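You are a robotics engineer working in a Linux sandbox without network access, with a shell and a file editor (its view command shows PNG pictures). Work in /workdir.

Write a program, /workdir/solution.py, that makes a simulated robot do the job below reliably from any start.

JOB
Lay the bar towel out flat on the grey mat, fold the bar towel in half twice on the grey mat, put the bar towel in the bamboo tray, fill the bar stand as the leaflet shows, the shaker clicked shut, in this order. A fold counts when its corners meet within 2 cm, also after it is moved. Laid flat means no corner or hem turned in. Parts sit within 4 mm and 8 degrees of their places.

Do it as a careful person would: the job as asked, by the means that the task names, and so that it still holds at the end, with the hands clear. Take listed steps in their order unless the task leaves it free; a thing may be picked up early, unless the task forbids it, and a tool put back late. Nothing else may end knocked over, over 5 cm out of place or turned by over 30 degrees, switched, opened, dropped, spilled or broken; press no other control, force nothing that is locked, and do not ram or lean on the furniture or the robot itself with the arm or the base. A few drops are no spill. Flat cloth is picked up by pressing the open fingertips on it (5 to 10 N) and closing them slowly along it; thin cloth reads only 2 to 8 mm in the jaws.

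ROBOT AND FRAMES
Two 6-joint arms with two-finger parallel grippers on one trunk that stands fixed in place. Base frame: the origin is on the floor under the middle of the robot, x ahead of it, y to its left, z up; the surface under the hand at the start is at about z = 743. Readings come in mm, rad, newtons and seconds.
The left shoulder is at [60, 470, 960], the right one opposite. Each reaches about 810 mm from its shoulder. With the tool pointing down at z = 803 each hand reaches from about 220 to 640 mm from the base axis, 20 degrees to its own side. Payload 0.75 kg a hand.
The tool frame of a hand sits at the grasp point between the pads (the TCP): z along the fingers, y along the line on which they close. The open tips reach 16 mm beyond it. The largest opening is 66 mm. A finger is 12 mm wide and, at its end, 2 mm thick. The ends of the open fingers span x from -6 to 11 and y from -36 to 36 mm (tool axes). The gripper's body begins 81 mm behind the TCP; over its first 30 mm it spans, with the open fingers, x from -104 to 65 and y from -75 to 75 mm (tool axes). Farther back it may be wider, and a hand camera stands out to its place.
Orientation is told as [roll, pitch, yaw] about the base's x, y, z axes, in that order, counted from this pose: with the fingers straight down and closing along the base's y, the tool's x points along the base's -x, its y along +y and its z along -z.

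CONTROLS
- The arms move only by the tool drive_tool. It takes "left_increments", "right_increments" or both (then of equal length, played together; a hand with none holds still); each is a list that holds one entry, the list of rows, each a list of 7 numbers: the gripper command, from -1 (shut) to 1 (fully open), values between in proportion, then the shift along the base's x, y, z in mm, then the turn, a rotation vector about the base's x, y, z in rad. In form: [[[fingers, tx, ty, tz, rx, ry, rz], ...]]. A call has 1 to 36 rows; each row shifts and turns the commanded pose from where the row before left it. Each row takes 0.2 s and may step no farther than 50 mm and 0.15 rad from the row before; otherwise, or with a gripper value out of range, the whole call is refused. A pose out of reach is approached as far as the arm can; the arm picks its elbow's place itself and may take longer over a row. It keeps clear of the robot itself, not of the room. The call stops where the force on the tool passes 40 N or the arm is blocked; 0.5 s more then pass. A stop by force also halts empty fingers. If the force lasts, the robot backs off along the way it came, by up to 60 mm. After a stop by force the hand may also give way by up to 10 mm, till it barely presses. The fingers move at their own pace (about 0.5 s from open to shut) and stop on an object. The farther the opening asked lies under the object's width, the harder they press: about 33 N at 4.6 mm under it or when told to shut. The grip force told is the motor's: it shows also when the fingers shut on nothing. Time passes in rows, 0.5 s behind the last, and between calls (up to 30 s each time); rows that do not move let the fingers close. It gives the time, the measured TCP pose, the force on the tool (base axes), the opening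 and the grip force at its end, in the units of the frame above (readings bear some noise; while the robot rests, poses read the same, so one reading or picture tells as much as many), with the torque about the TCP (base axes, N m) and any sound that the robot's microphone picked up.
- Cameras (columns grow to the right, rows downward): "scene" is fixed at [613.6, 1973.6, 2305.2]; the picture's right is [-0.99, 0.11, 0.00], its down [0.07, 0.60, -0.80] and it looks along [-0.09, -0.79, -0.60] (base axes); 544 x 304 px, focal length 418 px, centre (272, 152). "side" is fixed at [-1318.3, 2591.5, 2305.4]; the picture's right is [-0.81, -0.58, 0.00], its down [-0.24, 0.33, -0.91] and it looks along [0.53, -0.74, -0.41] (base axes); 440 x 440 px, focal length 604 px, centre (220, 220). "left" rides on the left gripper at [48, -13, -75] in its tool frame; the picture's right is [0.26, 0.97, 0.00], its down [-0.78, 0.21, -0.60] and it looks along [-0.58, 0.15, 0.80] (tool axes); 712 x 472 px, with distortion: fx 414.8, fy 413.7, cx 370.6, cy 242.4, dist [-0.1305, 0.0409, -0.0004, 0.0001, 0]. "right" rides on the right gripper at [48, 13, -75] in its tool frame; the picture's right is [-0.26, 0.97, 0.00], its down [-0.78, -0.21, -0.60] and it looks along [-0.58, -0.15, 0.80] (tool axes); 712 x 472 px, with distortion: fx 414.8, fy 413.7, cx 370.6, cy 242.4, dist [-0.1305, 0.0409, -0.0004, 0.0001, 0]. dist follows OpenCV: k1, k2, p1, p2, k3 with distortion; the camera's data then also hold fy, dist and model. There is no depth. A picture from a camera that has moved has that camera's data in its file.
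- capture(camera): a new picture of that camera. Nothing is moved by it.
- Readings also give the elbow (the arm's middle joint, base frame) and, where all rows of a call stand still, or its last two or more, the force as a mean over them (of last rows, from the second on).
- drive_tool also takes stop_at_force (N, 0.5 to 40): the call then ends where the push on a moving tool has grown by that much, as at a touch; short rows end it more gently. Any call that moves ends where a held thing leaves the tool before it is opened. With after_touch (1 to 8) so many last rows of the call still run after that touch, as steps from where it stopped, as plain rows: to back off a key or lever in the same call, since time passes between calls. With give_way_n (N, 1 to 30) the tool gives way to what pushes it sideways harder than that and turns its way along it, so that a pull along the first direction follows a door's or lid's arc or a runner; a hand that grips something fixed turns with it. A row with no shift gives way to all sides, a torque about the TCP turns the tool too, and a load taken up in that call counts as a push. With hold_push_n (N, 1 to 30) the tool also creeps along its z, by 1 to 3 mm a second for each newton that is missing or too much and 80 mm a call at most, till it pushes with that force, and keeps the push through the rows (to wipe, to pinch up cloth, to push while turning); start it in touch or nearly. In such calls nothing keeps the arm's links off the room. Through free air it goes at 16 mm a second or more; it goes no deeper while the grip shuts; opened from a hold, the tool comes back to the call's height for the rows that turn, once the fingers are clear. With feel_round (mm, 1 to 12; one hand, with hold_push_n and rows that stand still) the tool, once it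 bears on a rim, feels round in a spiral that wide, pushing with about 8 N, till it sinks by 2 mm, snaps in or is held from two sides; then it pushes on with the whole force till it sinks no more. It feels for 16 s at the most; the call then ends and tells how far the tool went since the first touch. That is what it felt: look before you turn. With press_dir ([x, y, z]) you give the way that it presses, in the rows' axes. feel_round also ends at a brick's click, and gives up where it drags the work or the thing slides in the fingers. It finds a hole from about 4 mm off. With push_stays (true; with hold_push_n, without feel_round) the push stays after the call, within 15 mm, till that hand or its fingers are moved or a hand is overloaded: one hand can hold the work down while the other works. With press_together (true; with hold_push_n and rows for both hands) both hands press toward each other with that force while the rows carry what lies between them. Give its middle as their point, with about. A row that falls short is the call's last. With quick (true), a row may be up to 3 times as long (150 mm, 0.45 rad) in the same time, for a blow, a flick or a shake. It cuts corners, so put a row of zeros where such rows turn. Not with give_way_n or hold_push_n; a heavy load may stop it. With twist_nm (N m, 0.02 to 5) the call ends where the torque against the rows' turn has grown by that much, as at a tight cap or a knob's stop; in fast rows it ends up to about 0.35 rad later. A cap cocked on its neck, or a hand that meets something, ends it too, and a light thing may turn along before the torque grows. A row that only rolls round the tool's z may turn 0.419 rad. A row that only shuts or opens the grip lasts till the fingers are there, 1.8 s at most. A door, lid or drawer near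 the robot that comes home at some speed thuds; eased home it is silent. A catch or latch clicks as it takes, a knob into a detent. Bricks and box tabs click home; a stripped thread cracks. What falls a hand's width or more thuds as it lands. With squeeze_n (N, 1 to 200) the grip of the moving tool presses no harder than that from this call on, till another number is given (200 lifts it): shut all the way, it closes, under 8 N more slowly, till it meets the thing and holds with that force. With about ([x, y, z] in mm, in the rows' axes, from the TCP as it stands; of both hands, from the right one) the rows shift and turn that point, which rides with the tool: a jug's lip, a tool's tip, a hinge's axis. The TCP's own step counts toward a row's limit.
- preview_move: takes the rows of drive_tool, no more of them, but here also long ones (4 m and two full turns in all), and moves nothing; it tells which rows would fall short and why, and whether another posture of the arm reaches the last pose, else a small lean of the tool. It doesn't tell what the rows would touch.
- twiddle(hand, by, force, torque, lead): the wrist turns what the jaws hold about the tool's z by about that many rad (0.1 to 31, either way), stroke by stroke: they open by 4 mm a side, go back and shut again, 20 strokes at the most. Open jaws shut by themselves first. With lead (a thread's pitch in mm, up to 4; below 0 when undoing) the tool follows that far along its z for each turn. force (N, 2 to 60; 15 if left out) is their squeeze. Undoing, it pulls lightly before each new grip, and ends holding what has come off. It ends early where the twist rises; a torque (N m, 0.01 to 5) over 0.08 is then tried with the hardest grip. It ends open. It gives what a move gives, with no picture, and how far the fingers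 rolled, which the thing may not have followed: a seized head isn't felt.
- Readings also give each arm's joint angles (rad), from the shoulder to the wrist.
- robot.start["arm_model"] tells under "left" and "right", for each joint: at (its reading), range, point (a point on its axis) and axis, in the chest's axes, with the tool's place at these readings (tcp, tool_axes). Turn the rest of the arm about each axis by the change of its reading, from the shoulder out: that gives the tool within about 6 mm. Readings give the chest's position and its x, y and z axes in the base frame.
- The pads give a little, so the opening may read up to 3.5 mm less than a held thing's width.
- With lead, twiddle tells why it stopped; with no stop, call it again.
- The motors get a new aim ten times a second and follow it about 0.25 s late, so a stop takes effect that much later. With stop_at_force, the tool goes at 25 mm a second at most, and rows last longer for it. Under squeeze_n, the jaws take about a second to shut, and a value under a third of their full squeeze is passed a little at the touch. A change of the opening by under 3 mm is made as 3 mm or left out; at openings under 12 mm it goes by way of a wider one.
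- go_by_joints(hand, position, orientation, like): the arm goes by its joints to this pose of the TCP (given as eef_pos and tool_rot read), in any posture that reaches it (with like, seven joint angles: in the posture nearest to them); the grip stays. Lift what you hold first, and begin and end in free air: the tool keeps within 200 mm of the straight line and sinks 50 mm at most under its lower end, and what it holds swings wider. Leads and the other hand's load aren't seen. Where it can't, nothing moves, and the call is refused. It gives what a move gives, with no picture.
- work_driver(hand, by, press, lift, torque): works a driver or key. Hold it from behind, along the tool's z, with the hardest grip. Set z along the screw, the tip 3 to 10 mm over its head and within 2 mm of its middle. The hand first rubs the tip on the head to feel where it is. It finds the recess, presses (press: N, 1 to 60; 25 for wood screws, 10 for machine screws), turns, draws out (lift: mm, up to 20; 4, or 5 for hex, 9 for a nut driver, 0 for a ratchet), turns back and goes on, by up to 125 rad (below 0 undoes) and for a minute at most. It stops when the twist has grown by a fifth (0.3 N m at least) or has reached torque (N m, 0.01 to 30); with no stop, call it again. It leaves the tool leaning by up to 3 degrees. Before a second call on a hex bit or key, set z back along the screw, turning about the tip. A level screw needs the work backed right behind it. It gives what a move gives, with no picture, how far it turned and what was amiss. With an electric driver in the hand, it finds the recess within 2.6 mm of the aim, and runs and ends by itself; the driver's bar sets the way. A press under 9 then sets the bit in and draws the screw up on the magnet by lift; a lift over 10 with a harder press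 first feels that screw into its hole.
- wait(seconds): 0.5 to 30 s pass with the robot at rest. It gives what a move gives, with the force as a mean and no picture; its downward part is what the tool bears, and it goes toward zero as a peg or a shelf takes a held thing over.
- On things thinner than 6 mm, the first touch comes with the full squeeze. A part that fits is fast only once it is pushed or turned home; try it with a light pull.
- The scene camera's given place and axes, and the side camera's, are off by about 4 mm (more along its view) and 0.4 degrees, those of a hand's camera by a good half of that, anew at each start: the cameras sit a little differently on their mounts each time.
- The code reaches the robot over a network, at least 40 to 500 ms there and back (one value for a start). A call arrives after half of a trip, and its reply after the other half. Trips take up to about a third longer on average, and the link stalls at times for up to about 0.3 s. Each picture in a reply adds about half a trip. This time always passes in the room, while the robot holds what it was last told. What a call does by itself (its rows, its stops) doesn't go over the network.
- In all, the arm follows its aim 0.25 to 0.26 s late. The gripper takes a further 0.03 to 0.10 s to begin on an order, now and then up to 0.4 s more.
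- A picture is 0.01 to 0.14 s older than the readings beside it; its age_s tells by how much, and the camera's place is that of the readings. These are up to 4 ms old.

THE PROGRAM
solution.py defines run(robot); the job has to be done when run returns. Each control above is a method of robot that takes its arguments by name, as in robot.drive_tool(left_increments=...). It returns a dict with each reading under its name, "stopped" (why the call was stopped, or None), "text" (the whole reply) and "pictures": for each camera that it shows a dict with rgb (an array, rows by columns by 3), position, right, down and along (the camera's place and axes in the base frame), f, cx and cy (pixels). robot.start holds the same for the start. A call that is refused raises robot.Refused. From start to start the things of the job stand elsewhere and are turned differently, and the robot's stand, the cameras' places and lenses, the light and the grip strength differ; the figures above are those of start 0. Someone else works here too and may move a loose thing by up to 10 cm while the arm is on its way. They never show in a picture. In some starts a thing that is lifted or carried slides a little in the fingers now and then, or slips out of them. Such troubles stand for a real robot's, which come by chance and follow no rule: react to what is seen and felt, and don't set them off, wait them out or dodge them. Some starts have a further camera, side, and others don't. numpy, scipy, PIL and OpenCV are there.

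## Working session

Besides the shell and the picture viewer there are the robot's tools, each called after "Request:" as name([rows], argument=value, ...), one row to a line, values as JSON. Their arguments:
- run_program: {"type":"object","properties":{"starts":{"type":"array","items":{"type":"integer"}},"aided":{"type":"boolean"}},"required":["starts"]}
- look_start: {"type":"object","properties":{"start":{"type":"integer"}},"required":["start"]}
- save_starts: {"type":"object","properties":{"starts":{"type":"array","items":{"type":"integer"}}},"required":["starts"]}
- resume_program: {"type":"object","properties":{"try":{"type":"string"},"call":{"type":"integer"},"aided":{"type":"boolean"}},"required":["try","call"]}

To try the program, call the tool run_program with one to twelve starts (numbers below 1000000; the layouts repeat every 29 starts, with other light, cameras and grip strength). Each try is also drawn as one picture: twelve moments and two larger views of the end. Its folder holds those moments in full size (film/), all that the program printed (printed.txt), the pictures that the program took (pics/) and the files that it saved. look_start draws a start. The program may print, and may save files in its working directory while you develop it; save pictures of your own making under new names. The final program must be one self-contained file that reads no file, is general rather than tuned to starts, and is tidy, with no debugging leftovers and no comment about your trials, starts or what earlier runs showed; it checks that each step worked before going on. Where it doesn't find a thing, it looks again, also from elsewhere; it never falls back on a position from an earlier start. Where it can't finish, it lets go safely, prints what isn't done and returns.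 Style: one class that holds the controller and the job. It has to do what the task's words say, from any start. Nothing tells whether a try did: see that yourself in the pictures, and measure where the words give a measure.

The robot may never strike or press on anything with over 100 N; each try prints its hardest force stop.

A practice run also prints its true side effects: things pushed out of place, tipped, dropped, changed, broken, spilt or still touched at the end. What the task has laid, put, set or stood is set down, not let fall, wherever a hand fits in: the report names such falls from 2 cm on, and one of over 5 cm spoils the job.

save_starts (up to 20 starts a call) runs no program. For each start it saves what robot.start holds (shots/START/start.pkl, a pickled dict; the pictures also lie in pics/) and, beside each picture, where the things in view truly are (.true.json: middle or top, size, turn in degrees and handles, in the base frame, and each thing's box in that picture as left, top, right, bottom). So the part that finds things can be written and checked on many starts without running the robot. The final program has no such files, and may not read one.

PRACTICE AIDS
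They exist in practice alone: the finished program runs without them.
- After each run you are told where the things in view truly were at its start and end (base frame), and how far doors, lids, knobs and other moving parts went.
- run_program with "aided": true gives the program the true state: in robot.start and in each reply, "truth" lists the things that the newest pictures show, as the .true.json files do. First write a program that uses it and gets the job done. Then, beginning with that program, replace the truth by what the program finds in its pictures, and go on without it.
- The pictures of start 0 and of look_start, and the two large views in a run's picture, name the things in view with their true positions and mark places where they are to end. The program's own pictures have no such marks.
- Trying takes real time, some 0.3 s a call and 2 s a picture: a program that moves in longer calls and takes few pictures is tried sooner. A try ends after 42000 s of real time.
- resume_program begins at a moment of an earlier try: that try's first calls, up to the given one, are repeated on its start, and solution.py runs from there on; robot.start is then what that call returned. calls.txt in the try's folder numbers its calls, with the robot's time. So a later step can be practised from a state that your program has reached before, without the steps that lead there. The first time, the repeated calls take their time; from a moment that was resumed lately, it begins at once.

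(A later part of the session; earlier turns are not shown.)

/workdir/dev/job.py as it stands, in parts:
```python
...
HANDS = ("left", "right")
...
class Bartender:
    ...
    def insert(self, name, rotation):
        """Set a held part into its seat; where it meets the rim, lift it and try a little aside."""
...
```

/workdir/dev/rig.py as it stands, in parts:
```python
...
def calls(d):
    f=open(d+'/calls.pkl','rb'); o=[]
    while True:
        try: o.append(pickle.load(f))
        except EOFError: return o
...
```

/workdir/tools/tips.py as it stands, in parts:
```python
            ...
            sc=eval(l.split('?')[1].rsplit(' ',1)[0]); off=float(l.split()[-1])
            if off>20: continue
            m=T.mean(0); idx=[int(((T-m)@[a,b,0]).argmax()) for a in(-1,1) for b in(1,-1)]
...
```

Request:
run_program(starts=[147,148,149,150,151,152,153,154,160,163], aided=true)

```text
start 147: the program ran to its end; ended at 663 s after 377 calls; force stops 0; side effects: none; picture: runs/098_start147/film.png
truly, at the start (base frame, mm): bar towel middle [650.0, -303.0, 761.0], its own corners [[672.0, -366.0, 741.0], [760.0, -320.0, 753.0], [725.0, -247.0, 741.0], [558.0, -358.0, 741.0]], 18% lying open; grey mat top [456.0, 20.0, 743.0], turned -90.0 degrees; towel tray top [409.0, -406.0, 746.0], turned -90.0 degrees; bamboo bar stand middle [585.0, 359.0, 755.0], turned -103.0 degrees; gold shaker tin middle [473.0, 456.0, 790.0], turned 80.0 degrees; gold jigger middle [283.0, 460.0, 777.0], turned -109.0 degrees; small bitters bottle middle [424.0, 367.0, 785.0], turned -136.0 degrees; wooden muddler middle [399.0, 477.0, 802.0], turned -111.0 degrees; gold strainer dome middle [332.0, 303.0, 764.0], turned 111.0 degrees; gold shaker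 cap middle [343.0, 389.0, 751.0], turned 114.0 degrees; bamboo tray middle [409.0, -406.0, 751.0], turned -90.0 degrees
truly, at the end (base frame, mm): bar towel middle [386.0, -69.0, 748.0], its own corners [[455.0, 35.0, 744.0], [445.0, 19.0, 750.0], [430.0, 24.0, 744.0], [431.0, 11.0, 746.0]], 29% lying open; grey mat top [456.0, 20.0, 743.0], turned -90.0 degrees; towel tray top [408.0, -409.0, 746.0], turned -90.0 degrees; bamboo bar stand middle [585.0, 359.0, 755.0], turned -103.0 degrees; gold shaker tin middle [473.0, 456.0, 790.0], turned 80.0 degrees; gold jigger middle [283.0, 460.0, 777.0], turned -109.0 degrees; small bitters bottle middle [424.0, 367.0, 785.0], turned -136.0 degrees; wooden muddler middle [399.0, 477.0, 802.0], turned -111.0 degrees; gold strainer dome middle [332.0, 303.0, 764.0], turned 111.0 degrees; gold shaker cap middle [343.0, 389.0, 751.0], turned 114.0 degrees; bamboo tray middle [408.0, -409.0, 751.0], turned -90.0 degrees

start 148: the program ran to its end; ended at 665 s after 329 calls; force stops 0; side effects: none; picture: runs/098_start148/film.png
truly, at the start (base frame, mm): bar towel middle [665.0, -371.0, 761.0], its own corners [[697.0, -425.0, 742.0], [770.0, -352.0, 757.0], [742.0, -324.0, 757.0], [605.0, -469.0, 741.0]], 20% lying open; grey mat top [456.0, -30.0, 743.0], turned -90.0 degrees; towel tray top [378.0, -436.0, 746.0], turned -92.0 degrees; bamboo bar stand middle [557.0, 428.0, 755.0], turned -5.0 degrees; gold shaker tin middle [366.0, 462.0, 790.0], turned -98.0 degrees; gold jigger middle [291.0, 447.0, 777.0], turned -27.0 degrees; small bitters bottle middle [355.0, 279.0, 785.0], turned -124.0 degrees; wooden muddler middle [297.0, 386.0, 802.0], turned -73.0 degrees; gold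 strainer dome middle [438.0, 319.0, 764.0], turned -104.0 degrees; gold shaker cap middle [544.0, 309.0, 751.0], turned 163.0 degrees; bamboo tray middle [378.0, -436.0, 751.0], turned -92.0 degrees
truly, at the end (base frame, mm): bar towel middle [379.0, -440.0, 750.0], its own corners [[441.0, -350.0, 747.0], [434.0, -350.0, 747.0], [452.0, -363.0, 760.0], [447.0, -353.0, 763.0]], 27% lying open; grey mat top [456.0, -30.0, 743.0], turned -90.0 degrees; towel tray top [377.0, -439.0, 746.0], turned -92.0 degrees; bamboo bar stand middle [557.0, 428.0, 755.0], turned -5.0 degrees; gold shaker tin middle [366.0, 462.0, 790.0], turned -98.0 degrees; gold jigger middle [291.0, 447.0, 777.0], turned -27.0 degrees; small bitters bottle middle [355.0, 279.0, 785.0], turned -124.0 degrees; wooden muddler middle [297.0, 386.0, 802.0], turned -73.0 degrees; gold strainer dome middle [438.0, 319.0, 764.0], turned -104.0 degrees; gold shaker cap middle [544.0, 309.0, 751.0], turned 163.0 degrees; bamboo tray middle [377.0, -439.0, 751.0], turned -92.0 degrees

start 149: the program ran to its end; ended at 682 s after 334 calls; force stops 0; side effects: none; picture: runs/098_start149/film.png
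truly, at the start (base frame, mm): bar towel middle [574.0, -377.0, 762.0], its own corners [[602.0, -438.0, 741.0], [679.0, -386.0, 752.0], [619.0, -339.0, 783.0], [503.0, -465.0, 741.0]], 20% lying open; grey mat top [406.0, 20.0, 743.0], turned -90.0 degrees; towel tray top [351.0, -410.0, 746.0], turned -87.0 degrees; bamboo bar stand middle [532.0, 439.0, 755.0], turned -79.0 degrees; gold shaker tin middle [321.0, 516.0, 790.0], turned 97.0 degrees; gold jigger middle [304.0, 293.0, 777.0], turned -1.0 degrees; small bitters bottle middle [261.0, 349.0, 785.0], turned -117.0 degrees; wooden muddler middle [323.0, 364.0, 802.0], turned -93.0 degrees; gold strainer dome middle [423.0, 384.0, 764.0], turned 87.0 degrees; gold shaker cap middle [534.0, 273.0, 751.0], turned 31.0 degrees; bamboo tray middle [351.0, -410.0, 751.0], turned -87.0 degrees
truly, at the end (base frame, mm): bar towel middle [406.0, -217.0, 754.0], its own corners [[360.0, -407.0, 747.0], [384.0, -196.0, 745.0], [465.0, -25.0, 744.0], [352.0, -121.0, 759.0]], 42% lying open; grey mat top [406.0, 20.0, 743.0], turned -90.0 degrees; towel tray top [351.0, -410.0, 746.0], turned -87.0 degrees; bamboo bar stand middle [532.0, 439.0, 755.0], turned -79.0 degrees; gold shaker tin middle [321.0, 516.0, 790.0], turned 97.0 degrees; gold jigger middle [304.0, 293.0, 777.0], turned -1.0 degrees; small bitters bottle middle [261.0, 349.0, 785.0], turned -117.0 degrees; wooden muddler middle [323.0, 364.0, 802.0], turned -93.0 degrees; gold strainer dome middle [423.0, 384.0, 764.0], turned 87.0 degrees; gold shaker cap middle [534.0, 273.0, 751.0], turned 31.0 degrees; bamboo tray middle [351.0, -410.0, 751.0], turned -87.0 degrees

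start 150: the program ran to its end; ended at 733 s after 353 calls; force stops 0; side effects: none; picture: runs/098_start150/film.png
truly, at the start (base frame, mm): bar towel middle [648.0, -414.0, 763.0], its own corners [[668.0, -487.0, 741.0], [753.0, -436.0, 752.0], [682.0, -336.0, 747.0], [584.0, -461.0, 741.0]], 17% lying open; grey mat top [456.0, -30.0, 743.0], turned -90.0 degrees; towel tray top [393.0, -449.0, 746.0], turned -91.0 degrees; bamboo bar stand middle [605.0, 335.0, 755.0], turned 99.0 degrees; gold shaker tin middle [467.0, 451.0, 790.0], turned -12.0 degrees; gold jigger middle [337.0, 256.0, 777.0], turned -60.0 degrees; small bitters bottle middle [395.0, 447.0, 785.0], turned 121.0 degrees; wooden muddler middle [410.0, 381.0, 802.0], turned -84.0 degrees; gold strainer dome middle [499.0, 337.0, 764.0], turned -81.0 degrees; gold shaker cap middle [308.0, 390.0, 751.0], turned 180.0 degrees; bamboo tray middle [393.0, -449.0, 751.0], turned -91.0 degrees
truly, at the end (base frame, mm): bar towel middle [396.0, -225.0, 749.0], its own corners [[431.0, -26.0, 744.0], [434.0, -41.0, 751.0], [457.0, -399.0, 747.0], [469.0, -388.0, 756.0]], 49% lying open; grey mat top [456.0, -30.0, 743.0], turned -90.0 degrees; towel tray top [393.0, -449.0, 746.0], turned -91.0 degrees; bamboo bar stand middle [605.0, 335.0, 755.0], turned 99.0 degrees; gold shaker tin middle [467.0, 451.0, 790.0], turned -12.0 degrees; gold jigger middle [337.0, 256.0, 777.0], turned -60.0 degrees; small bitters bottle middle [395.0, 447.0, 785.0], turned 121.0 degrees; wooden muddler middle [410.0, 381.0, 802.0], turned -84.0 degrees; gold strainer dome middle [499.0, 337.0, 764.0], turned -81.0 degrees; gold shaker cap middle [308.0, 390.0, 751.0], turned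 180.0 degrees; bamboo tray middle [393.0, -449.0, 751.0], turned -91.0 degrees

start 151: the program ran to its end; ended at 377 s after 206 calls; force stops 0; side effects: none; picture: runs/098_start151/film.png
truly, at the start (base frame, mm): bar towel middle [617.0, -292.0, 762.0], its own corners [[663.0, -353.0, 744.0], [723.0, -285.0, 747.0], [682.0, -233.0, 741.0], [563.0, -387.0, 741.0]], 20% lying open; grey mat top [406.0, 20.0, 743.0], turned -90.0 degrees; towel tray top [324.0, -401.0, 746.0], turned -88.0 degrees; bamboo bar stand middle [582.0, 407.0, 755.0], turned -80.0 degrees; gold shaker tin middle [344.0, 326.0, 790.0], turned 48.0 degrees; gold jigger middle [258.0, 311.0, 777.0], turned 94.0 degrees; small bitters bottle middle [446.0, 416.0, 785.0], turned 11.0 degrees; wooden muddler middle [310.0, 413.0, 802.0], turned -106.0 degrees; gold strainer dome middle [389.0, 539.0, 764.0], turned 156.0 degrees; gold shaker cap middle [480.0, 283.0, 751.0], turned 127.0 degrees; bamboo tray middle [324.0, -401.0, 751.0], turned -88.0 degrees
truly, at the end (base frame, mm): bar towel middle [404.0, -53.0, 753.0], its own corners [[292.0, 68.0, 749.0], [549.0, 88.0, 758.0], [414.0, -208.0, 741.0], [418.0, -183.0, 748.0]], 56% lying open; grey mat top [406.0, 20.0, 743.0], turned -90.0 degrees; towel tray top [324.0, -401.0, 746.0], turned -88.0 degrees; bamboo bar stand middle [582.0, 407.0, 755.0], turned -80.0 degrees; gold shaker tin middle [344.0, 326.0, 790.0], turned 48.0 degrees; gold jigger middle [258.0, 311.0, 777.0], turned 94.0 degrees; small bitters bottle middle [446.0, 416.0, 785.0], turned 11.0 degrees; wooden muddler middle [310.0, 413.0, 802.0], turned -106.0 degrees; gold strainer dome middle [389.0, 539.0, 764.0], turned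 156.0 degrees; gold shaker cap middle [480.0, 283.0, 751.0], turned 127.0 degrees; bamboo tray middle [324.0, -401.0, 751.0], turned -88.0 degrees

start 152: the program ran to its end; ended at 417 s after 240 calls; force stops 0; side effects: none; picture: runs/098_start152/film.png
truly, at the start (base frame, mm): bar towel middle [628.0, -363.0, 759.0], its own corners [[649.0, -423.0, 741.0], [735.0, -376.0, 762.0], [731.0, -336.0, 753.0], [536.0, -448.0, 741.0]], 22% lying open; grey mat top [406.0, -30.0, 743.0], turned -90.0 degrees; towel tray top [331.0, -431.0, 746.0], turned -87.0 degrees; bamboo bar stand middle [560.0, 375.0, 755.0], turned -62.0 degrees; gold shaker tin middle [309.0, 459.0, 790.0], turned 8.0 degrees; gold jigger middle [305.0, 235.0, 777.0], turned 109.0 degrees; small bitters bottle middle [520.0, 221.0, 785.0], turned 57.0 degrees; wooden muddler middle [285.0, 357.0, 802.0], turned -82.0 degrees; gold strainer dome middle [362.0, 344.0, 764.0], turned -34.0 degrees; gold shaker cap middle [275.0, 307.0, 751.0], turned -90.0 degrees; bamboo tray middle [331.0, -431.0, 751.0], turned -87.0 degrees
truly, at the end (base frame, mm): bar towel middle [335.0, -422.0, 749.0], its own corners [[401.0, -335.0, 749.0], [401.0, -333.0, 747.0], [403.0, -346.0, 751.0], [397.0, -327.0, 749.0]], 26% lying open; grey mat top [406.0, -30.0, 743.0], turned -90.0 degrees; towel tray top [331.0, -431.0, 746.0], turned -87.0 degrees; bamboo bar stand middle [560.0, 375.0, 755.0], turned -62.0 degrees; gold shaker tin middle [309.0, 459.0, 790.0], turned 8.0 degrees; gold jigger middle [305.0, 235.0, 777.0], turned 109.0 degrees; small bitters bottle middle [520.0, 221.0, 785.0], turned 57.0 degrees; wooden muddler middle [285.0, 357.0, 802.0],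 turned -82.0 degrees; gold strainer dome middle [362.0, 344.0, 764.0], turned -34.0 degrees; gold shaker cap middle [275.0, 307.0, 751.0], turned -90.0 degrees; bamboo tray middle [331.0, -431.0, 751.0], turned -87.0 degrees

start 153: the program ran to its end; ended at 633 s after 293 calls; force stops 0; side effects: none; picture: runs/098_start153/film.png
truly, at the start (base frame, mm): bar towel middle [627.0, -422.0, 761.0], its own corners [[629.0, -484.0, 741.0], [732.0, -465.0, 750.0], [615.0, -340.0, 744.0], [592.0, -467.0, 741.0]], 18% lying open; grey mat top [456.0, -30.0, 743.0], turned -90.0 degrees; towel tray top [404.0, -452.0, 746.0], turned -91.0 degrees; bamboo bar stand middle [592.0, 238.0, 755.0], turned -8.0 degrees; gold shaker tin middle [385.0, 305.0, 790.0], turned -3.0 degrees; gold jigger middle [288.0, 280.0, 777.0], turned 5.0 degrees; small bitters bottle middle [445.0, 404.0, 785.0], turned -172.0 degrees; wooden muddler middle [355.0, 376.0, 802.0], turned -86.0 degrees; gold strainer dome middle [325.0, 478.0, 764.0], turned 13.0 degrees; gold shaker cap middle [478.0, 338.0, 751.0], turned 125.0 degrees; bamboo tray middle [404.0, -452.0, 751.0], turned -91.0 degrees
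truly, at the end (base frame, mm): bar towel middle [449.0, -223.0, 756.0], its own corners [[473.0, -60.0, 755.0], [498.0, -36.0, 764.0], [338.0, -298.0, 741.0], [414.0, -394.0, 747.0]], 41% lying open; grey mat top [456.0, -30.0, 743.0], turned -90.0 degrees; towel tray top [404.0, -452.0, 746.0], turned -91.0 degrees; bamboo bar stand middle [592.0, 238.0, 755.0], turned -8.0 degrees; gold shaker tin middle [385.0, 305.0, 790.0], turned -3.0 degrees; gold jigger middle [288.0, 280.0, 777.0], turned 5.0 degrees; small bitters bottle middle [445.0, 404.0, 785.0], turned -172.0 degrees; wooden muddler middle [355.0, 376.0, 802.0], turned -86.0 degrees; gold strainer dome middle [325.0, 478.0, 764.0], turned 13.0 degrees; gold shaker cap middle [478.0, 338.0, 751.0], turned 125.0 degrees; bamboo tray middle [404.0, -452.0, 751.0], turned -91.0 degrees

start 154: the program ran to its end; ended at 642 s after 350 calls; force stops 0; side effects: none; picture: runs/098_start154/film.png
truly, at the start (base frame, mm): bar towel middle [655.0, -443.0, 762.0], its own corners [[687.0, -516.0, 741.0], [755.0, -463.0, 749.0], [722.0, -380.0, 741.0], [576.0, -517.0, 741.0]], 20% lying open; grey mat top [456.0, -30.0, 743.0], turned -90.0 degrees; towel tray top [390.0, -433.0, 746.0], turned -93.0 degrees; bamboo bar stand middle [623.0, 327.0, 755.0], turned -71.0 degrees; gold shaker tin middle [477.0, 483.0, 790.0], turned 171.0 degrees; gold jigger middle [407.0, 300.0, 777.0], turned -139.0 degrees; small bitters bottle middle [298.0, 330.0, 785.0], turned -141.0 degrees; wooden muddler middle [306.0, 410.0, 802.0], turned -61.0 degrees; gold strainer dome middle [427.0, 388.0, 764.0], turned 90.0 degrees; gold shaker cap middle [484.0, 257.0, 751.0], turned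 93.0 degrees; bamboo tray middle [390.0, -433.0, 751.0], turned -93.0 degrees
truly, at the end (base frame, mm): bar towel middle [385.0, -124.0, 749.0], its own corners [[446.0, -30.0, 744.0], [446.0, -41.0, 744.0], [421.0, -31.0, 759.0], [451.0, -40.0, 762.0]], 27% lying open; grey mat top [456.0, -30.0, 743.0], turned -90.0 degrees; towel tray top [390.0, -437.0, 746.0], turned -92.0 degrees; bamboo bar stand middle [623.0, 327.0, 755.0], turned -71.0 degrees; gold shaker tin middle [477.0, 483.0, 790.0], turned 171.0 degrees; gold jigger middle [407.0, 300.0, 777.0], turned -139.0 degrees; small bitters bottle middle [298.0, 330.0, 785.0], turned -141.0 degrees; wooden muddler middle [306.0, 410.0, 802.0], turned -61.0 degrees; gold strainer dome middle [427.0, 388.0, 764.0], turned 90.0 degrees; gold shaker cap middle [484.0, 257.0, 751.0], turned 93.0 degrees; bamboo tray middle [390.0, -437.0, 751.0], turned -92.0 degrees

start 160: the program ran to its end; ended at 378 s after 237 calls; force stops 0; side effects: none; picture: runs/098_start160/film.png
truly, at the start (base frame, mm): bar towel middle [577.0, -488.0, 761.0], its own corners [[611.0, -560.0, 741.0], [681.0, -503.0, 741.0], [658.0, -450.0, 742.0], [511.0, -578.0, 741.0]], 20% lying open; grey mat top [406.0, -80.0, 743.0], turned -90.0 degrees; towel tray top [356.0, -472.0, 746.0], turned -91.0 degrees; bamboo bar stand middle [551.0, 321.0, 755.0], turned -87.0 degrees; gold shaker tin middle [409.0, 382.0, 790.0], turned -158.0 degrees; gold jigger middle [336.0, 318.0, 777.0], turned 172.0 degrees; small bitters bottle middle [276.0, 428.0, 785.0], turned -103.0 degrees; wooden muddler middle [407.0, 236.0, 802.0], turned -87.0 degrees; gold strainer dome middle [340.0, 218.0, 764.0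], turned 91.0 degrees; bamboo tray middle [356.0, -472.0, 751.0], turned -91.0 degrees
truly, at the end (base frame, mm): bar towel middle [633.0, 93.0, 759.0], its own corners [[584.0, 134.0, 764.0], [641.0, -22.0, 744.0], [682.0, 66.0, 768.0], [619.0, 82.0, 741.0]], 19% lying open; grey mat top [406.0, -80.0, 743.0], turned -90.0 degrees; towel tray top [356.0, -472.0, 746.0], turned -91.0 degrees; bamboo bar stand middle [551.0, 321.0, 755.0], turned -87.0 degrees; gold shaker tin middle [409.0, 382.0, 790.0], turned -158.0 degrees; gold jigger middle [336.0, 318.0, 777.0], turned 172.0 degrees; small bitters bottle middle [276.0, 428.0, 785.0], turned -103.0 degrees; wooden muddler middle [407.0, 236.0, 802.0], turned -87.0 degrees; gold strainer dome middle [340.0, 218.0, 764.0], turned 91.0 degrees; gold shaker cap middle [236.0, 205.0, 751.0], turned -177.0 degrees; bamboo tray middle [356.0, -472.0, 751.0], turned -91.0 degrees

start 163: the program ran to its end; ended at 485 s after 253 calls; force stops 0; side effects: none; picture: runs/098_start163/film.png
truly, at the start (base frame, mm): bar towel middle [682.0, -431.0, 765.0], its own corners [[706.0, -460.0, 741.0], [779.0, -420.0, 741.0], [739.0, -387.0, 744.0], [640.0, -530.0, 741.0]], 19% lying open; grey mat top [456.0, -30.0, 743.0], turned -90.0 degrees; towel tray top [381.0, -436.0, 746.0], turned -94.0 degrees; bamboo bar stand middle [605.0, 379.0, 755.0], turned -107.0 degrees; gold shaker tin middle [408.0, 406.0, 790.0], turned 114.0 degrees; gold jigger middle [378.0, 308.0, 777.0], turned -118.0 degrees; small bitters bottle middle [387.0, 232.0, 785.0], turned 80.0 degrees; wooden muddler middle [298.0, 314.0, 802.0], turned -79.0 degrees
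truly, at the end (base frame, mm): bar towel middle [394.0, -195.0, 753.0], its own corners [[405.0, 13.0, 744.0], [464.0, -38.0, 744.0], [455.0, -402.0, 747.0], [425.0, -287.0, 764.0]], 47% lying open; grey mat top [456.0, -30.0, 743.0], turned -90.0 degrees; towel tray top [381.0, -436.0, 746.0], turned -94.0 degrees; bamboo bar stand middle [605.0, 379.0, 755.0], turned -107.0 degrees; gold shaker tin middle [408.0, 406.0, 790.0], turned 114.0 degrees; gold jigger middle [378.0, 308.0, 777.0], turned -118.0 degrees; small bitters bottle middle [387.0, 232.0, 785.0], turned 80.0 degrees; wooden muddler middle [298.0, 314.0, 802.0], turned -79.0 degrees; gold strainer dome middle [477.0, 312.0, 764.0], turned 25.0 degrees; bamboo tray middle [381.0, -436.0, 751.0], turned -94.0 degrees
```

```bash
cd /workdir; python3 tools/ov.py 098; sed -i 's/if off>20: continue/if off>40: continue/' tools/tips.py; python3 tools/tips.py '098_*'; for s in 151 160 163; do tail -6 runs/098_start$s/out.txt | cut -c1-180; done
```

```text
147 72:A30 t409 W1 L L L L L L 285:A46 t374 W-1 L 335:FLAT(1.0) 363:d362[-2,10] 368:d376[0,12] 375!folded towel do not meet! TOWEL FAILED
148 72:A30 t401 W1 L L L L L 270:FLAT(0.98) 298:d367[0,3] 303:d368[1,7] 310:d21[-4,10] 329:d22[-4,6] DONE
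149 72:A30 t380 t391 W1 L L L L L L 290:A46 t403 t384 t380 t356 324!end in an open corner! 332!towel does not lie flat! TOWEL FAILED
150 72:A42 t283 84!end in an open corner! 97:A30 t413 t378 t421 W-1 L L L L 280!not get hold of towel! L 313:FLAT(0.98) 343:d376[0,6] 348:d381[-2,15] 348!of folded towel falls short! TOWEL FAILED
151 72:A30 t397 W1 L L L 192:FLAT(0.99) 199!is not in left hand! TOWEL FAILED
152 72:A30 t408 W1 L L L 183:FLAT(1.0) 209:d375[0,4] 214:d371[1,6] 221:d16[1,7] 240:d19[-5,12] DONE
153 72:A42 t172 84!end in an open corner! 97:A30 t343 108!end in an open corner! 121:A30 t344 t411 t403 t395 W1 169!flap does not lie open! 182:A46 t382 t326 201!end in an open corner! 214:A30 220!is not in right hand! 232:A30 t362 t323 251!end in an open corner! 264:A30 t347 t355 283!end in an open corner! 291!towel does not lie flat! TOWEL FAILED
154 72:A30 t406 W1 L L L L 220!hand cannot get at towel! L L 289:A46 295!is not in right hand! 310:FLAT(0.94) 336:d376[5,3] 341:d369[2,4] 348:d31[16,0] 348!of folded towel falls short! TOWEL FAILED
160 70:A30 t418 W1 L L 181!stopped while they carried towel! 200!towel is out of reach! 210!towel is out of reach! 220!towel is out of reach! 230!towel is out of reach! 235!towel does not lie flat! TOWEL FAILED
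163 72:A30 t404 W1 L L L L 216:FLAT(0.96) 243:d375[0,11] 248!folded towel do not meet! TOWEL FAILED
98_147   121 c1: 81 z3  c2: 83 z1  c0: 86 z1  c3: 83 z2  dg02  5 dg13  1
98_147   153 c0: 77 z4  c3: 56 z17 c1: 87 z1  c2: 83 z-1 dg02  6 dg13 13
98_147   185 c1:-35 z20 c2: -7 z1  c0: 80 z1  c3: 84 z1  dg02 16 dg13 38
98_147   217 c0: 83 z1  c3: 50 z12 c1: 75 z1  c2: 84 z-2 dg02  2 dg13  8
98_147   248 c1:-24 z18 c2: 84 z1  c0: 89 z2  c3: 78 z1  dg02  5 dg13 35
98_147   280 c0: 73 z8  c3:-14 z23 c1: 68 z1  c2: 80 z6  dg02  6 dg13 32
98_147   335 c2: 87 z1  c1: 56 z1  c3: 50 z19 c0: 84 z2  dg02 -1 dg13 26 F1 L[-8, -16] R[-4, -12]
98_148   123 c1:-55 z21 c2: 87 z2  c0: 83 z1  c3: 82 z1  dg02 10 dg13 15
98_148   164 c0: 25 z4  c3: 74 z9  c1: 78 z1  c2: 83 z1  dg02  5 dg13 13
98_148   206 c1:-22 z20 c2: 87 z6  c0: 82 z3  c3: 86 z1  dg02 -2 dg13 15
98_148   238 c0: 77 z7  c3: 44 z14 c1: 76 z1  c2: 76 z1  dg02  6 dg13 11
98_148   270 c1:-25 z18 c2: 87 z2  c0: 83 z1  c3: 73 z1  dg02  8 dg13 24 F1 L[5, 9] R[22, 13]
98_149   128 c1: 40 z2  c2: 79 z1  c0: 86 z1  c3: 85 z1  dg02  5 dg13 14
98_149   159 c0: 60 z11 c3: 40 z11 c1: 71 z10 c2: 86 z3  dg02  7 dg13  9
98_149   190 c1:-35 z21 c2: 86 z1  c0: 77 z1  c3: 75 z1  dg02 -2 dg13 25
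98_149   222 c0: 77 z8  c3: 10 z16 c1: 77 z1  c2: 79 z7  dg02  3 dg13 33
98_149   254 c1:-38 z20 c2: 44 z5  c0: 80 z1  c3: 77 z1  dg02 13 dg13 31
98_149   285 c0: 66 z9  c3: 20 z15 c1: 67 z1  c2: 86 z2  dg02  6 dg13 32
98_150   160 c1:-18 z1  c2: 84 z1  c0: 84 z1  c3: 84 z5  dg02  5 dg13 15
98_150   191 c0: 85 z1  c3: 87 z2  c1: 59 z14 c2: 84 z1  dg02 -1 dg13  8
98_150   221 c0: 80 z1  c3: 32 z3  c1: 68 z16 c2: 87 z1  dg02  2 dg13 15
98_150   253 c1: 82 z-2 c2: 69 z1  c0: 86 z1  c3: 30 z17 dg02  2 dg13 21
98_150   313 c0: 81 z1  c3: 70 z1  c1: 85 z7  c2: 85 z4  dg02  2 dg13  8 F1 L[0, -5] R[45, -10]
98_151   131 c1: 73 z1  c2: 84 z1  c0: 80 z1  c3: 82 z2  dg02  0 dg13 17
98_151   162 c0: 83 z9  c3: 75 z1  c1: 70 z16 c2: 87 z1  dg02  1 dg13  4
98_151   192 c0: 78 z10 c3: 78 z1  c1: 71 z16 c2: 88 z1  dg02  2 dg13  8
98_152   121 c1: 88 z1  c2: 84 z1  c0: 81 z11 c3: 80 z2  dg02  8 dg13 -2
98_152   151 c0: 83 z8  c3: 83 z1  c1: 87 z2  c2: 83 z1  dg02 -1 dg13  3
98_152   183 c1: 82 z1  c2: 84 z1  c0: 85 z5  c3: 80 z2  dg02  3 dg13 -3 F1 L[2, -1] R[0, -2]
98_154   122 c1:-19 z21 c2: 87 z3  c0: 84 z2  c3: 86 z2  dg02  5 dg13 16
98_154   154 c0: 84 z1  c3:  3 z19 c1: 63 z1  c2: 80 z1  dg02  2 dg13 21
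98_154   186 c1:-33 z23 c2: 87 z5  c0: 83 z1  c3: 72 z1  dg02  3 dg13 27
98_154   218 c0: 82 z1  c3:  8 z12 c1: 69 z1  c2: 88 z0  dg02  7 dg13 15
98_154   252 c0: 78 z1  c3: 72 z14 c1: 77 z1  c2: 84 z1  dg02  7 dg13 13
98_154   284 c1: -2 z17 c2:-11 z17 c0: 84 z1  c3: 74 z1  dg02 19 dg13 24
98_154   310 c1:-19 z20 c2: 76 z13 c0: 84 z1  c3: 50 z1  dg02 11 dg13 26 F1 L[0, 14] R[36, 15]
98_160   120 c1: 84 z1  c2: 88 z1  c0: 83 z1  c3: 77 z1  dg02  2 dg13 -1
98_160   162 c0: 77 z4  c3:  7 z18 c1: 80 z1  c2: 81 z4  dg02  6 dg13 18
98_163   121 c1: 77 z1  c2: 86 z1  c0: 82 z1  c3: 81 z2  dg02  0 dg13 34
98_163   153 c0: 87 z8  c3: 73 z1  c1: 84 z1  c2: 82 z1  dg02  0 dg13  9
98_163   185 c1:-50 z21 c2: 44 z1  c0: 84 z1  c3: 81 z2  dg02  8 dg13 21
98_163   216 c0: 89 z7  c3: 23 z16 c1: 70 z1  c2: 81 z2  dg02  0 dg13 21 F1 L[1, -7] R[37, -12]
[192] MARK flat t 337.3
[192] margins {1: 15.3, -1: 23.3} [np.float64(-5.695974947644857), np.float64(-3.2879293352978127)]
[198] pinch {'left': 0.0, 'right': 2.1}
[199] Trouble (towel): the towel is not in the left hand
[206] TOWEL FAILED the towel is not in the left hand
[206] MARK end t 376.6
[230] Trouble: the towel is out of reach
[235] RECT [127. 191.] 51.0
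[235]    TRUE [[176, 216, 21], [234, 60, 1], [275, 149, 25], [211, 164, -2]] 0.19 806.0 
[235] Trouble (towel): the towel does not lie flat
[237] TOWEL FAILED the towel does not lie flat
[237] MARK end t 378.4
[244]    TRUE [[-21, 162, 1], [-16, 148, 1], [-24, -213, 1], [-93, -169, 3]] 0.49 773.0 
[248] RECT [144. 171.] 36.0
[248]    TRUE [[-51, 43, 1], [8, -8, 1], [10, -364, 72], [-34, -257, 23]] 0.45 833.0 
[248] Trouble (towel): the corners of the folded towel do not meet
[253] TOWEL FAILED the corners of the folded towel do not meet
[253] MARK end t 484.9
```

```bash
cd /workdir; awk '$1>=176 && $1<=192' runs/098_start160/moves.txt | cut -c1-260; cat tools/f1.py; python3 tools/f1.py '098_*' '097_*'
```

```text
176 drive_tool {'hold_push_n': 5.5, 'press_dir': [0, 0, -1]} t 287.8 real 14 ('r', 11, [515.3, -216.2, 758.3], [-1.3, -2.5, 7.5], 3.5)  
177 drive_tool {} t 288.8 real 2 ('r', 2, [507.1, -220.5, 762.2], [4.9, 3.7, -2.5], 1.9)  
178 drive_tool {} t 291.8 real 6 ('l', 11, [446.6, 68.3, 1078.2], [-3.9, 5.2, -4.8], 2.2) ('r', 11, [460.2, -213.5, 1094.4], [0.0, -0.2, -3.2], 1.9)  
179 drive_tool {'stop_at_force': 18} t 293.5 real 4 ('l', 1, [451.7, 77.7, 1086.6], [-8.0, 6.4, -5.0], 2.2) ('r', 1, [457.2, -227.4, 1077.3], [6.3, 4.8, 3.0], 1.9)  
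180 drive_tool {} t 296.6 real 7 ('l', 32, [630.9, 82.1, 1061.8], [6.3, -4.0, 2.3], 2.2) ('r', 32, [638.0, -228.6, 1052.0], [-3.3, -0.7, -1.9], 0.6) stopped in row 10 (right hand): the held thing left the tool; the commanded pose is now the measured one 
181 drive_tool {} t 297.4 real 1 ('l', 1, [631.0, 82.1, 1061.5], [5.3, -3.8, 2.2], 2.2) ('r', 1, [638.0, -228.6, 1052.0], [-3.4, -1.2, -2.2], 0.6)  
182 drive_tool {} t 298.6 real 2 ('l', 2, [630.4, 82.1, 1062.5], [3.6, -2.3, 1.1], 20.2)  
183 drive_tool {} t 300.3 real 1 ('l', 5, [629.6, 83.2, 1104.2], [-3.7, 2.5, -1.2], 24.2)  ['left hand out of reach, approached as far as the arm can: row 3 (row 3: the arm is stretched; short by 6.0 mm and 0.0 rad)']
184 drive_tool {} t 303.4 real 2 ('l', 12, [337.7, 320.4, 1004.3], [4.2, -2.5, 0.1], 65.9)  
185 drive_tool {} t 304.9 real 1 ('r', 5, [545.9, -234.0, 1139.3], [7.1, 3.9, 2.8], 0.6)  
186 drive_tool {} t 308.0 real 1 ('r', 12, [375.6, 74.6, 1200.6], [0.5, 1.2, 3.6], 0.6)  
187 drive_tool {} t 312.2 real 2 ('r', 18, [388.9, -262.0, 876.3], [3.7, 3.0, -1.0], 0.6)  
188 drive_tool {} t 314.1 real 1 ('r', 6, [378.2, -397.9, 843.0], [3.3, 0.9, -2.1], 0.6)  
189 drive_tool {} t 315.1 real 1 ('r', 2, [377.0, -394.9, 791.0], [0.6, 0.7, 2.7], 0.6)  
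190 drive_tool {} t 316.3 real 1 ('r', 2, [376.4, -395.0, 788.8], [0.2, -0.2, 1.6], 19.5)  
191 drive_tool {} t 317.9 real 1 ('r', 5, [370.8, -396.1, 844.2], [-1.4, -1.0, -3.4], 65.9)  
192 drive_tool {} t 320.1 real 1 ('r', 8, [336.6, -341.5, 1008.9], [0.4, 0.1, -2.7], 65.9)  
# f1.py GLOB..: fold-1 pinch pose and outcome
import sys; sys.path[:0]=['/workdir/dev']
from rig import *
for d in sorted(sum((glob.glob('/workdir/runs/'+g) for g in sys.argv[1:]),[])):
    b=Off(d); C=calls(d); T=None; flat=None
    for l in open(d+'/out.txt'):
        m=re.match(r'\[(\d+)\] +(.*)',l)
        if not m: continue
        n,t=int(m[1]),m[2]
        if t.startswith('TRUE'):
            T=np.array(eval(t[5:t.index(']]')+2]))
            if flat and flat[2]:
                n0,F,_=flat; flat=None
                i=next(i for i,c in enumerate(C) if c[0]>n0 and 'hold_push_n' in c[2]); o=[]
                for h in HANDS:
                    k=[j for j in range(4) if SIDE[h]*(F[j,1]-F[:,1].mean())>0]; near,far=sorted(k,key=lambda j:F[j,0])
                    r=[]
                    for c in C[i-1],C[i]:
                        b.now=c[3]; R=b.pose(h)[1]; r+=[(b.tip(h)-b.mat)[0]-F[k,0].mean(),52*R[2,1]*np.sign(R[0,1])]
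                    o.append('%s x%5.1f>%5.1f dz%5.1f>%5.1f F%4.1f out %3d %3d'%(h[0],r[0],r[2],r[1],r[3],b.force(h)[2],*(T[far]-T[near])[:2]))
                print(d[14:].replace('start',''),n0,*o,'STOP%d'%b.gap('left') if C[i][3]['stopped'] else '')
        if t.startswith('MARK flat'): flat=[n,T,0]
        if t.startswith('MARK f1') and flat: flat[2]=1
097_126 131 l x  0.4>  4.0 dz -0.0>  0.5 F 7.8 out   4   4 r x -6.1> -3.0 dz -0.1>  0.4 F 7.9 out  -1   0 
097_127 122 l x  0.4>  0.1 dz  0.1>  0.1 F10.0 out   3   0 r x -6.2> -4.2 dz -0.3> -0.0 F 7.2 out   1  -2 STOP30
097_128 194 l x -2.1>  3.0 dz -0.1>  0.4 F 7.2 out  16  18 r x -2.4>  2.4 dz -0.6> -0.2 F 7.8 out  -2   3 
097_129 311 l x  2.9>  4.1 dz  0.1>  0.5 F 7.2 out -12 -14 r x  0.4>  3.9 dz -0.1>  0.6 F 8.0 out   0  -2 STOP25
097_130 299 l x -0.0>  4.6 dz -0.1>  0.5 F 8.2 out  -2  -2 r x -1.2>  3.5 dz -0.2>  0.3 F 7.4 out   2   1 
097_131 333 l x -1.9> -2.4 dz -0.3> -0.4 F 8.6 out   2  -3 r x -4.6> -1.8 dz  0.1>  0.1 F 7.9 out  -1   7 
097_132 140 l x  2.6>  3.5 dz  0.2>  0.6 F 7.2 out   4   1 r x -4.3> -1.0 dz -0.1>  0.2 F 7.3 out   1   5 
097_133 134 l x -2.1>  1.0 dz -0.4> -0.2 F 7.3 out   1  -2 r x -1.9>  1.7 dz -0.4>  0.1 F 7.8 out  -1  -2 
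097_134 346 l x -4.2> -1.1 dz -0.1>  0.3 F 7.1 out  -3  -9 r x -4.2>  0.3 dz -0.2>  0.5 F 8.0 out   4  -8 
097_135 122 l x -1.9> -2.3 dz  0.2>  0.2 F 9.2 out   5  -2 r x -0.4>  0.6 dz  0.1>  0.2 F 8.2 out  -1  -2 STOP43
097_135 889 l x  3.6>  6.4 dz -0.2>  0.1 F 8.1 out  -9 -22 r x -2.4> -0.3 dz  0.1> -0.0 F 8.0 out  -1  -3 STOP38
097_145 122 l x -1.9> -2.8 dz -0.2> -0.1 F 9.4 out   2  -5 r x -3.6> -2.1 dz -0.1> -0.2 F 8.3 out   0  -5 STOP31
097_146 122 l x -0.1>  1.7 dz -0.4>  0.0 F 7.7 out   1   6 r x-10.1>-10.8 dz  0.1> -0.3 F 8.7 out   3  -2 STOP18
098_147 335 l x -2.2> -1.0 dz -0.1>  0.3 F 9.7 out  -8 -16 r x -7.8> -6.7 dz -0.0> -0.0 F 8.3 out  -4 -12 STOP43
098_148 270 l x -3.5> -1.7 dz -0.1>  0.1 F 8.4 out   5   9 r x-11.3> -8.9 dz -0.2>  0.2 F 7.6 out  22  13 STOP17
098_150 313 l x  1.8>  3.6 dz -0.0>  0.0 F 8.7 out   0  -5 r x -1.4>  0.6 dz  0.1>  0.3 F 7.8 out  45 -10 STOP43
098_152 183 l x  2.8>  6.6 dz -0.2>  0.4 F 7.2 out   2  -1 r x -2.8>  2.0 dz  0.0>  0.0 F 8.2 out   0  -2 
098_154 310 l x -3.6> -3.5 dz -0.1> -0.0 F 7.5 out   0  14 r x-10.5> -8.8 dz -0.4>  0.2 F 8.0 out  36  15 
098_163 216 l x -1.4>  0.9 dz -0.0>  0.3 F 7.4 out   1  -7 r x -8.8> -6.2 dz -0.3>  0.1 F 7.5 out  37 -12 STOP35
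```

```bash
cd /workdir && python3 tools/f1.py '089_*' '090_*' '092_*' | awk '{l=$0} /STOP/{print substr(l,1,12),$(NF-2),$(NF-1),$NF, "L", $(NF-10)} END{print NR}' | head -30; cat > /tmp/q.py <<'E'
import sys; sys.path.insert(0,'/workdir/dev')
from rig import *
import collections
H=collections.Counter(); S=collections.Counter()
for d in sorted(glob.glob('runs/0[89][0-9]_start*')):
    if not os.path.exists(d+'/calls.pkl') or d[5:8] not in('081','089','090','092','097','098'): continue
    last={}
    for n,name,k,o in calls(d):
        for h in HANDS:
            r=k.get(h+'_increments')
            if r:
                if r[0][-1][0]==-1 and o[h+'_finger_gap']<1.5 and last.get(h)!=o[h+'_finger_gap']: H[o[h+'_finger_gap']]+=1
                last[h]=o[h+'_finger_gap']
                if k.get('hold_push_n')==5.5: S[(round((r[0][0][0]+1)*33),len(r[0]),bool(o['stopped']))]+=1
print(sorted(H.items())); print(sorted(S.items()))
E
python3 /tmp/q.py
```

```text
089_74 262 l 0 -9 STOP21 L 3.1>
089_75 305 l -2 3 STOP12 L 4.6>
089_76 122 l -1 1 STOP31 L 2.8>
089_93 325 l -6 0 STOP20 L -5.5>
089_98 129 l 1 -5 STOP30 L 5.0>
089_98 206 l 1 -1 STOP41 L 2.8>
090_103 122  4 10 STOP31 L 0.7>
090_88 127 l 2 3 STOP42 L 0.9>
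090_91 120 l 1 -2 STOP12 L 0.7>
092_116 122  0 -1 STOP20 L -3.0>
092_118 121  37 12 STOP21 L -2.5>
092_121 151  -1 0 STOP12 L -5.3>
092_123 121  2 -2 STOP21 L -2.6>
45
[(0.0, 88), (0.2, 1), (0.3, 1), (0.4, 2), (0.5, 1), (0.6, 6), (0.7, 5), (0.8, 4), (0.9, 6), (1.0, 7), (1.1, 8), (1.2, 10), (1.3, 11), (1.4, 26)]
[((37, 11, False), 274), ((37, 14, False), 42), ((41, 16, False), 64), ((48, 10, False), 28), ((48, 10, True), 1), ((48, 13, False), 6), ((48, 13, True), 2), ((52, 10, False), 84), ((52, 10, True), 28), ((52, 14, False), 18), ((52, 14, True), 22), ((66, 12, False), 127), ((66, 12, True), 7), ((66, 17, False), 42), ((66, 17, True), 7)]
```

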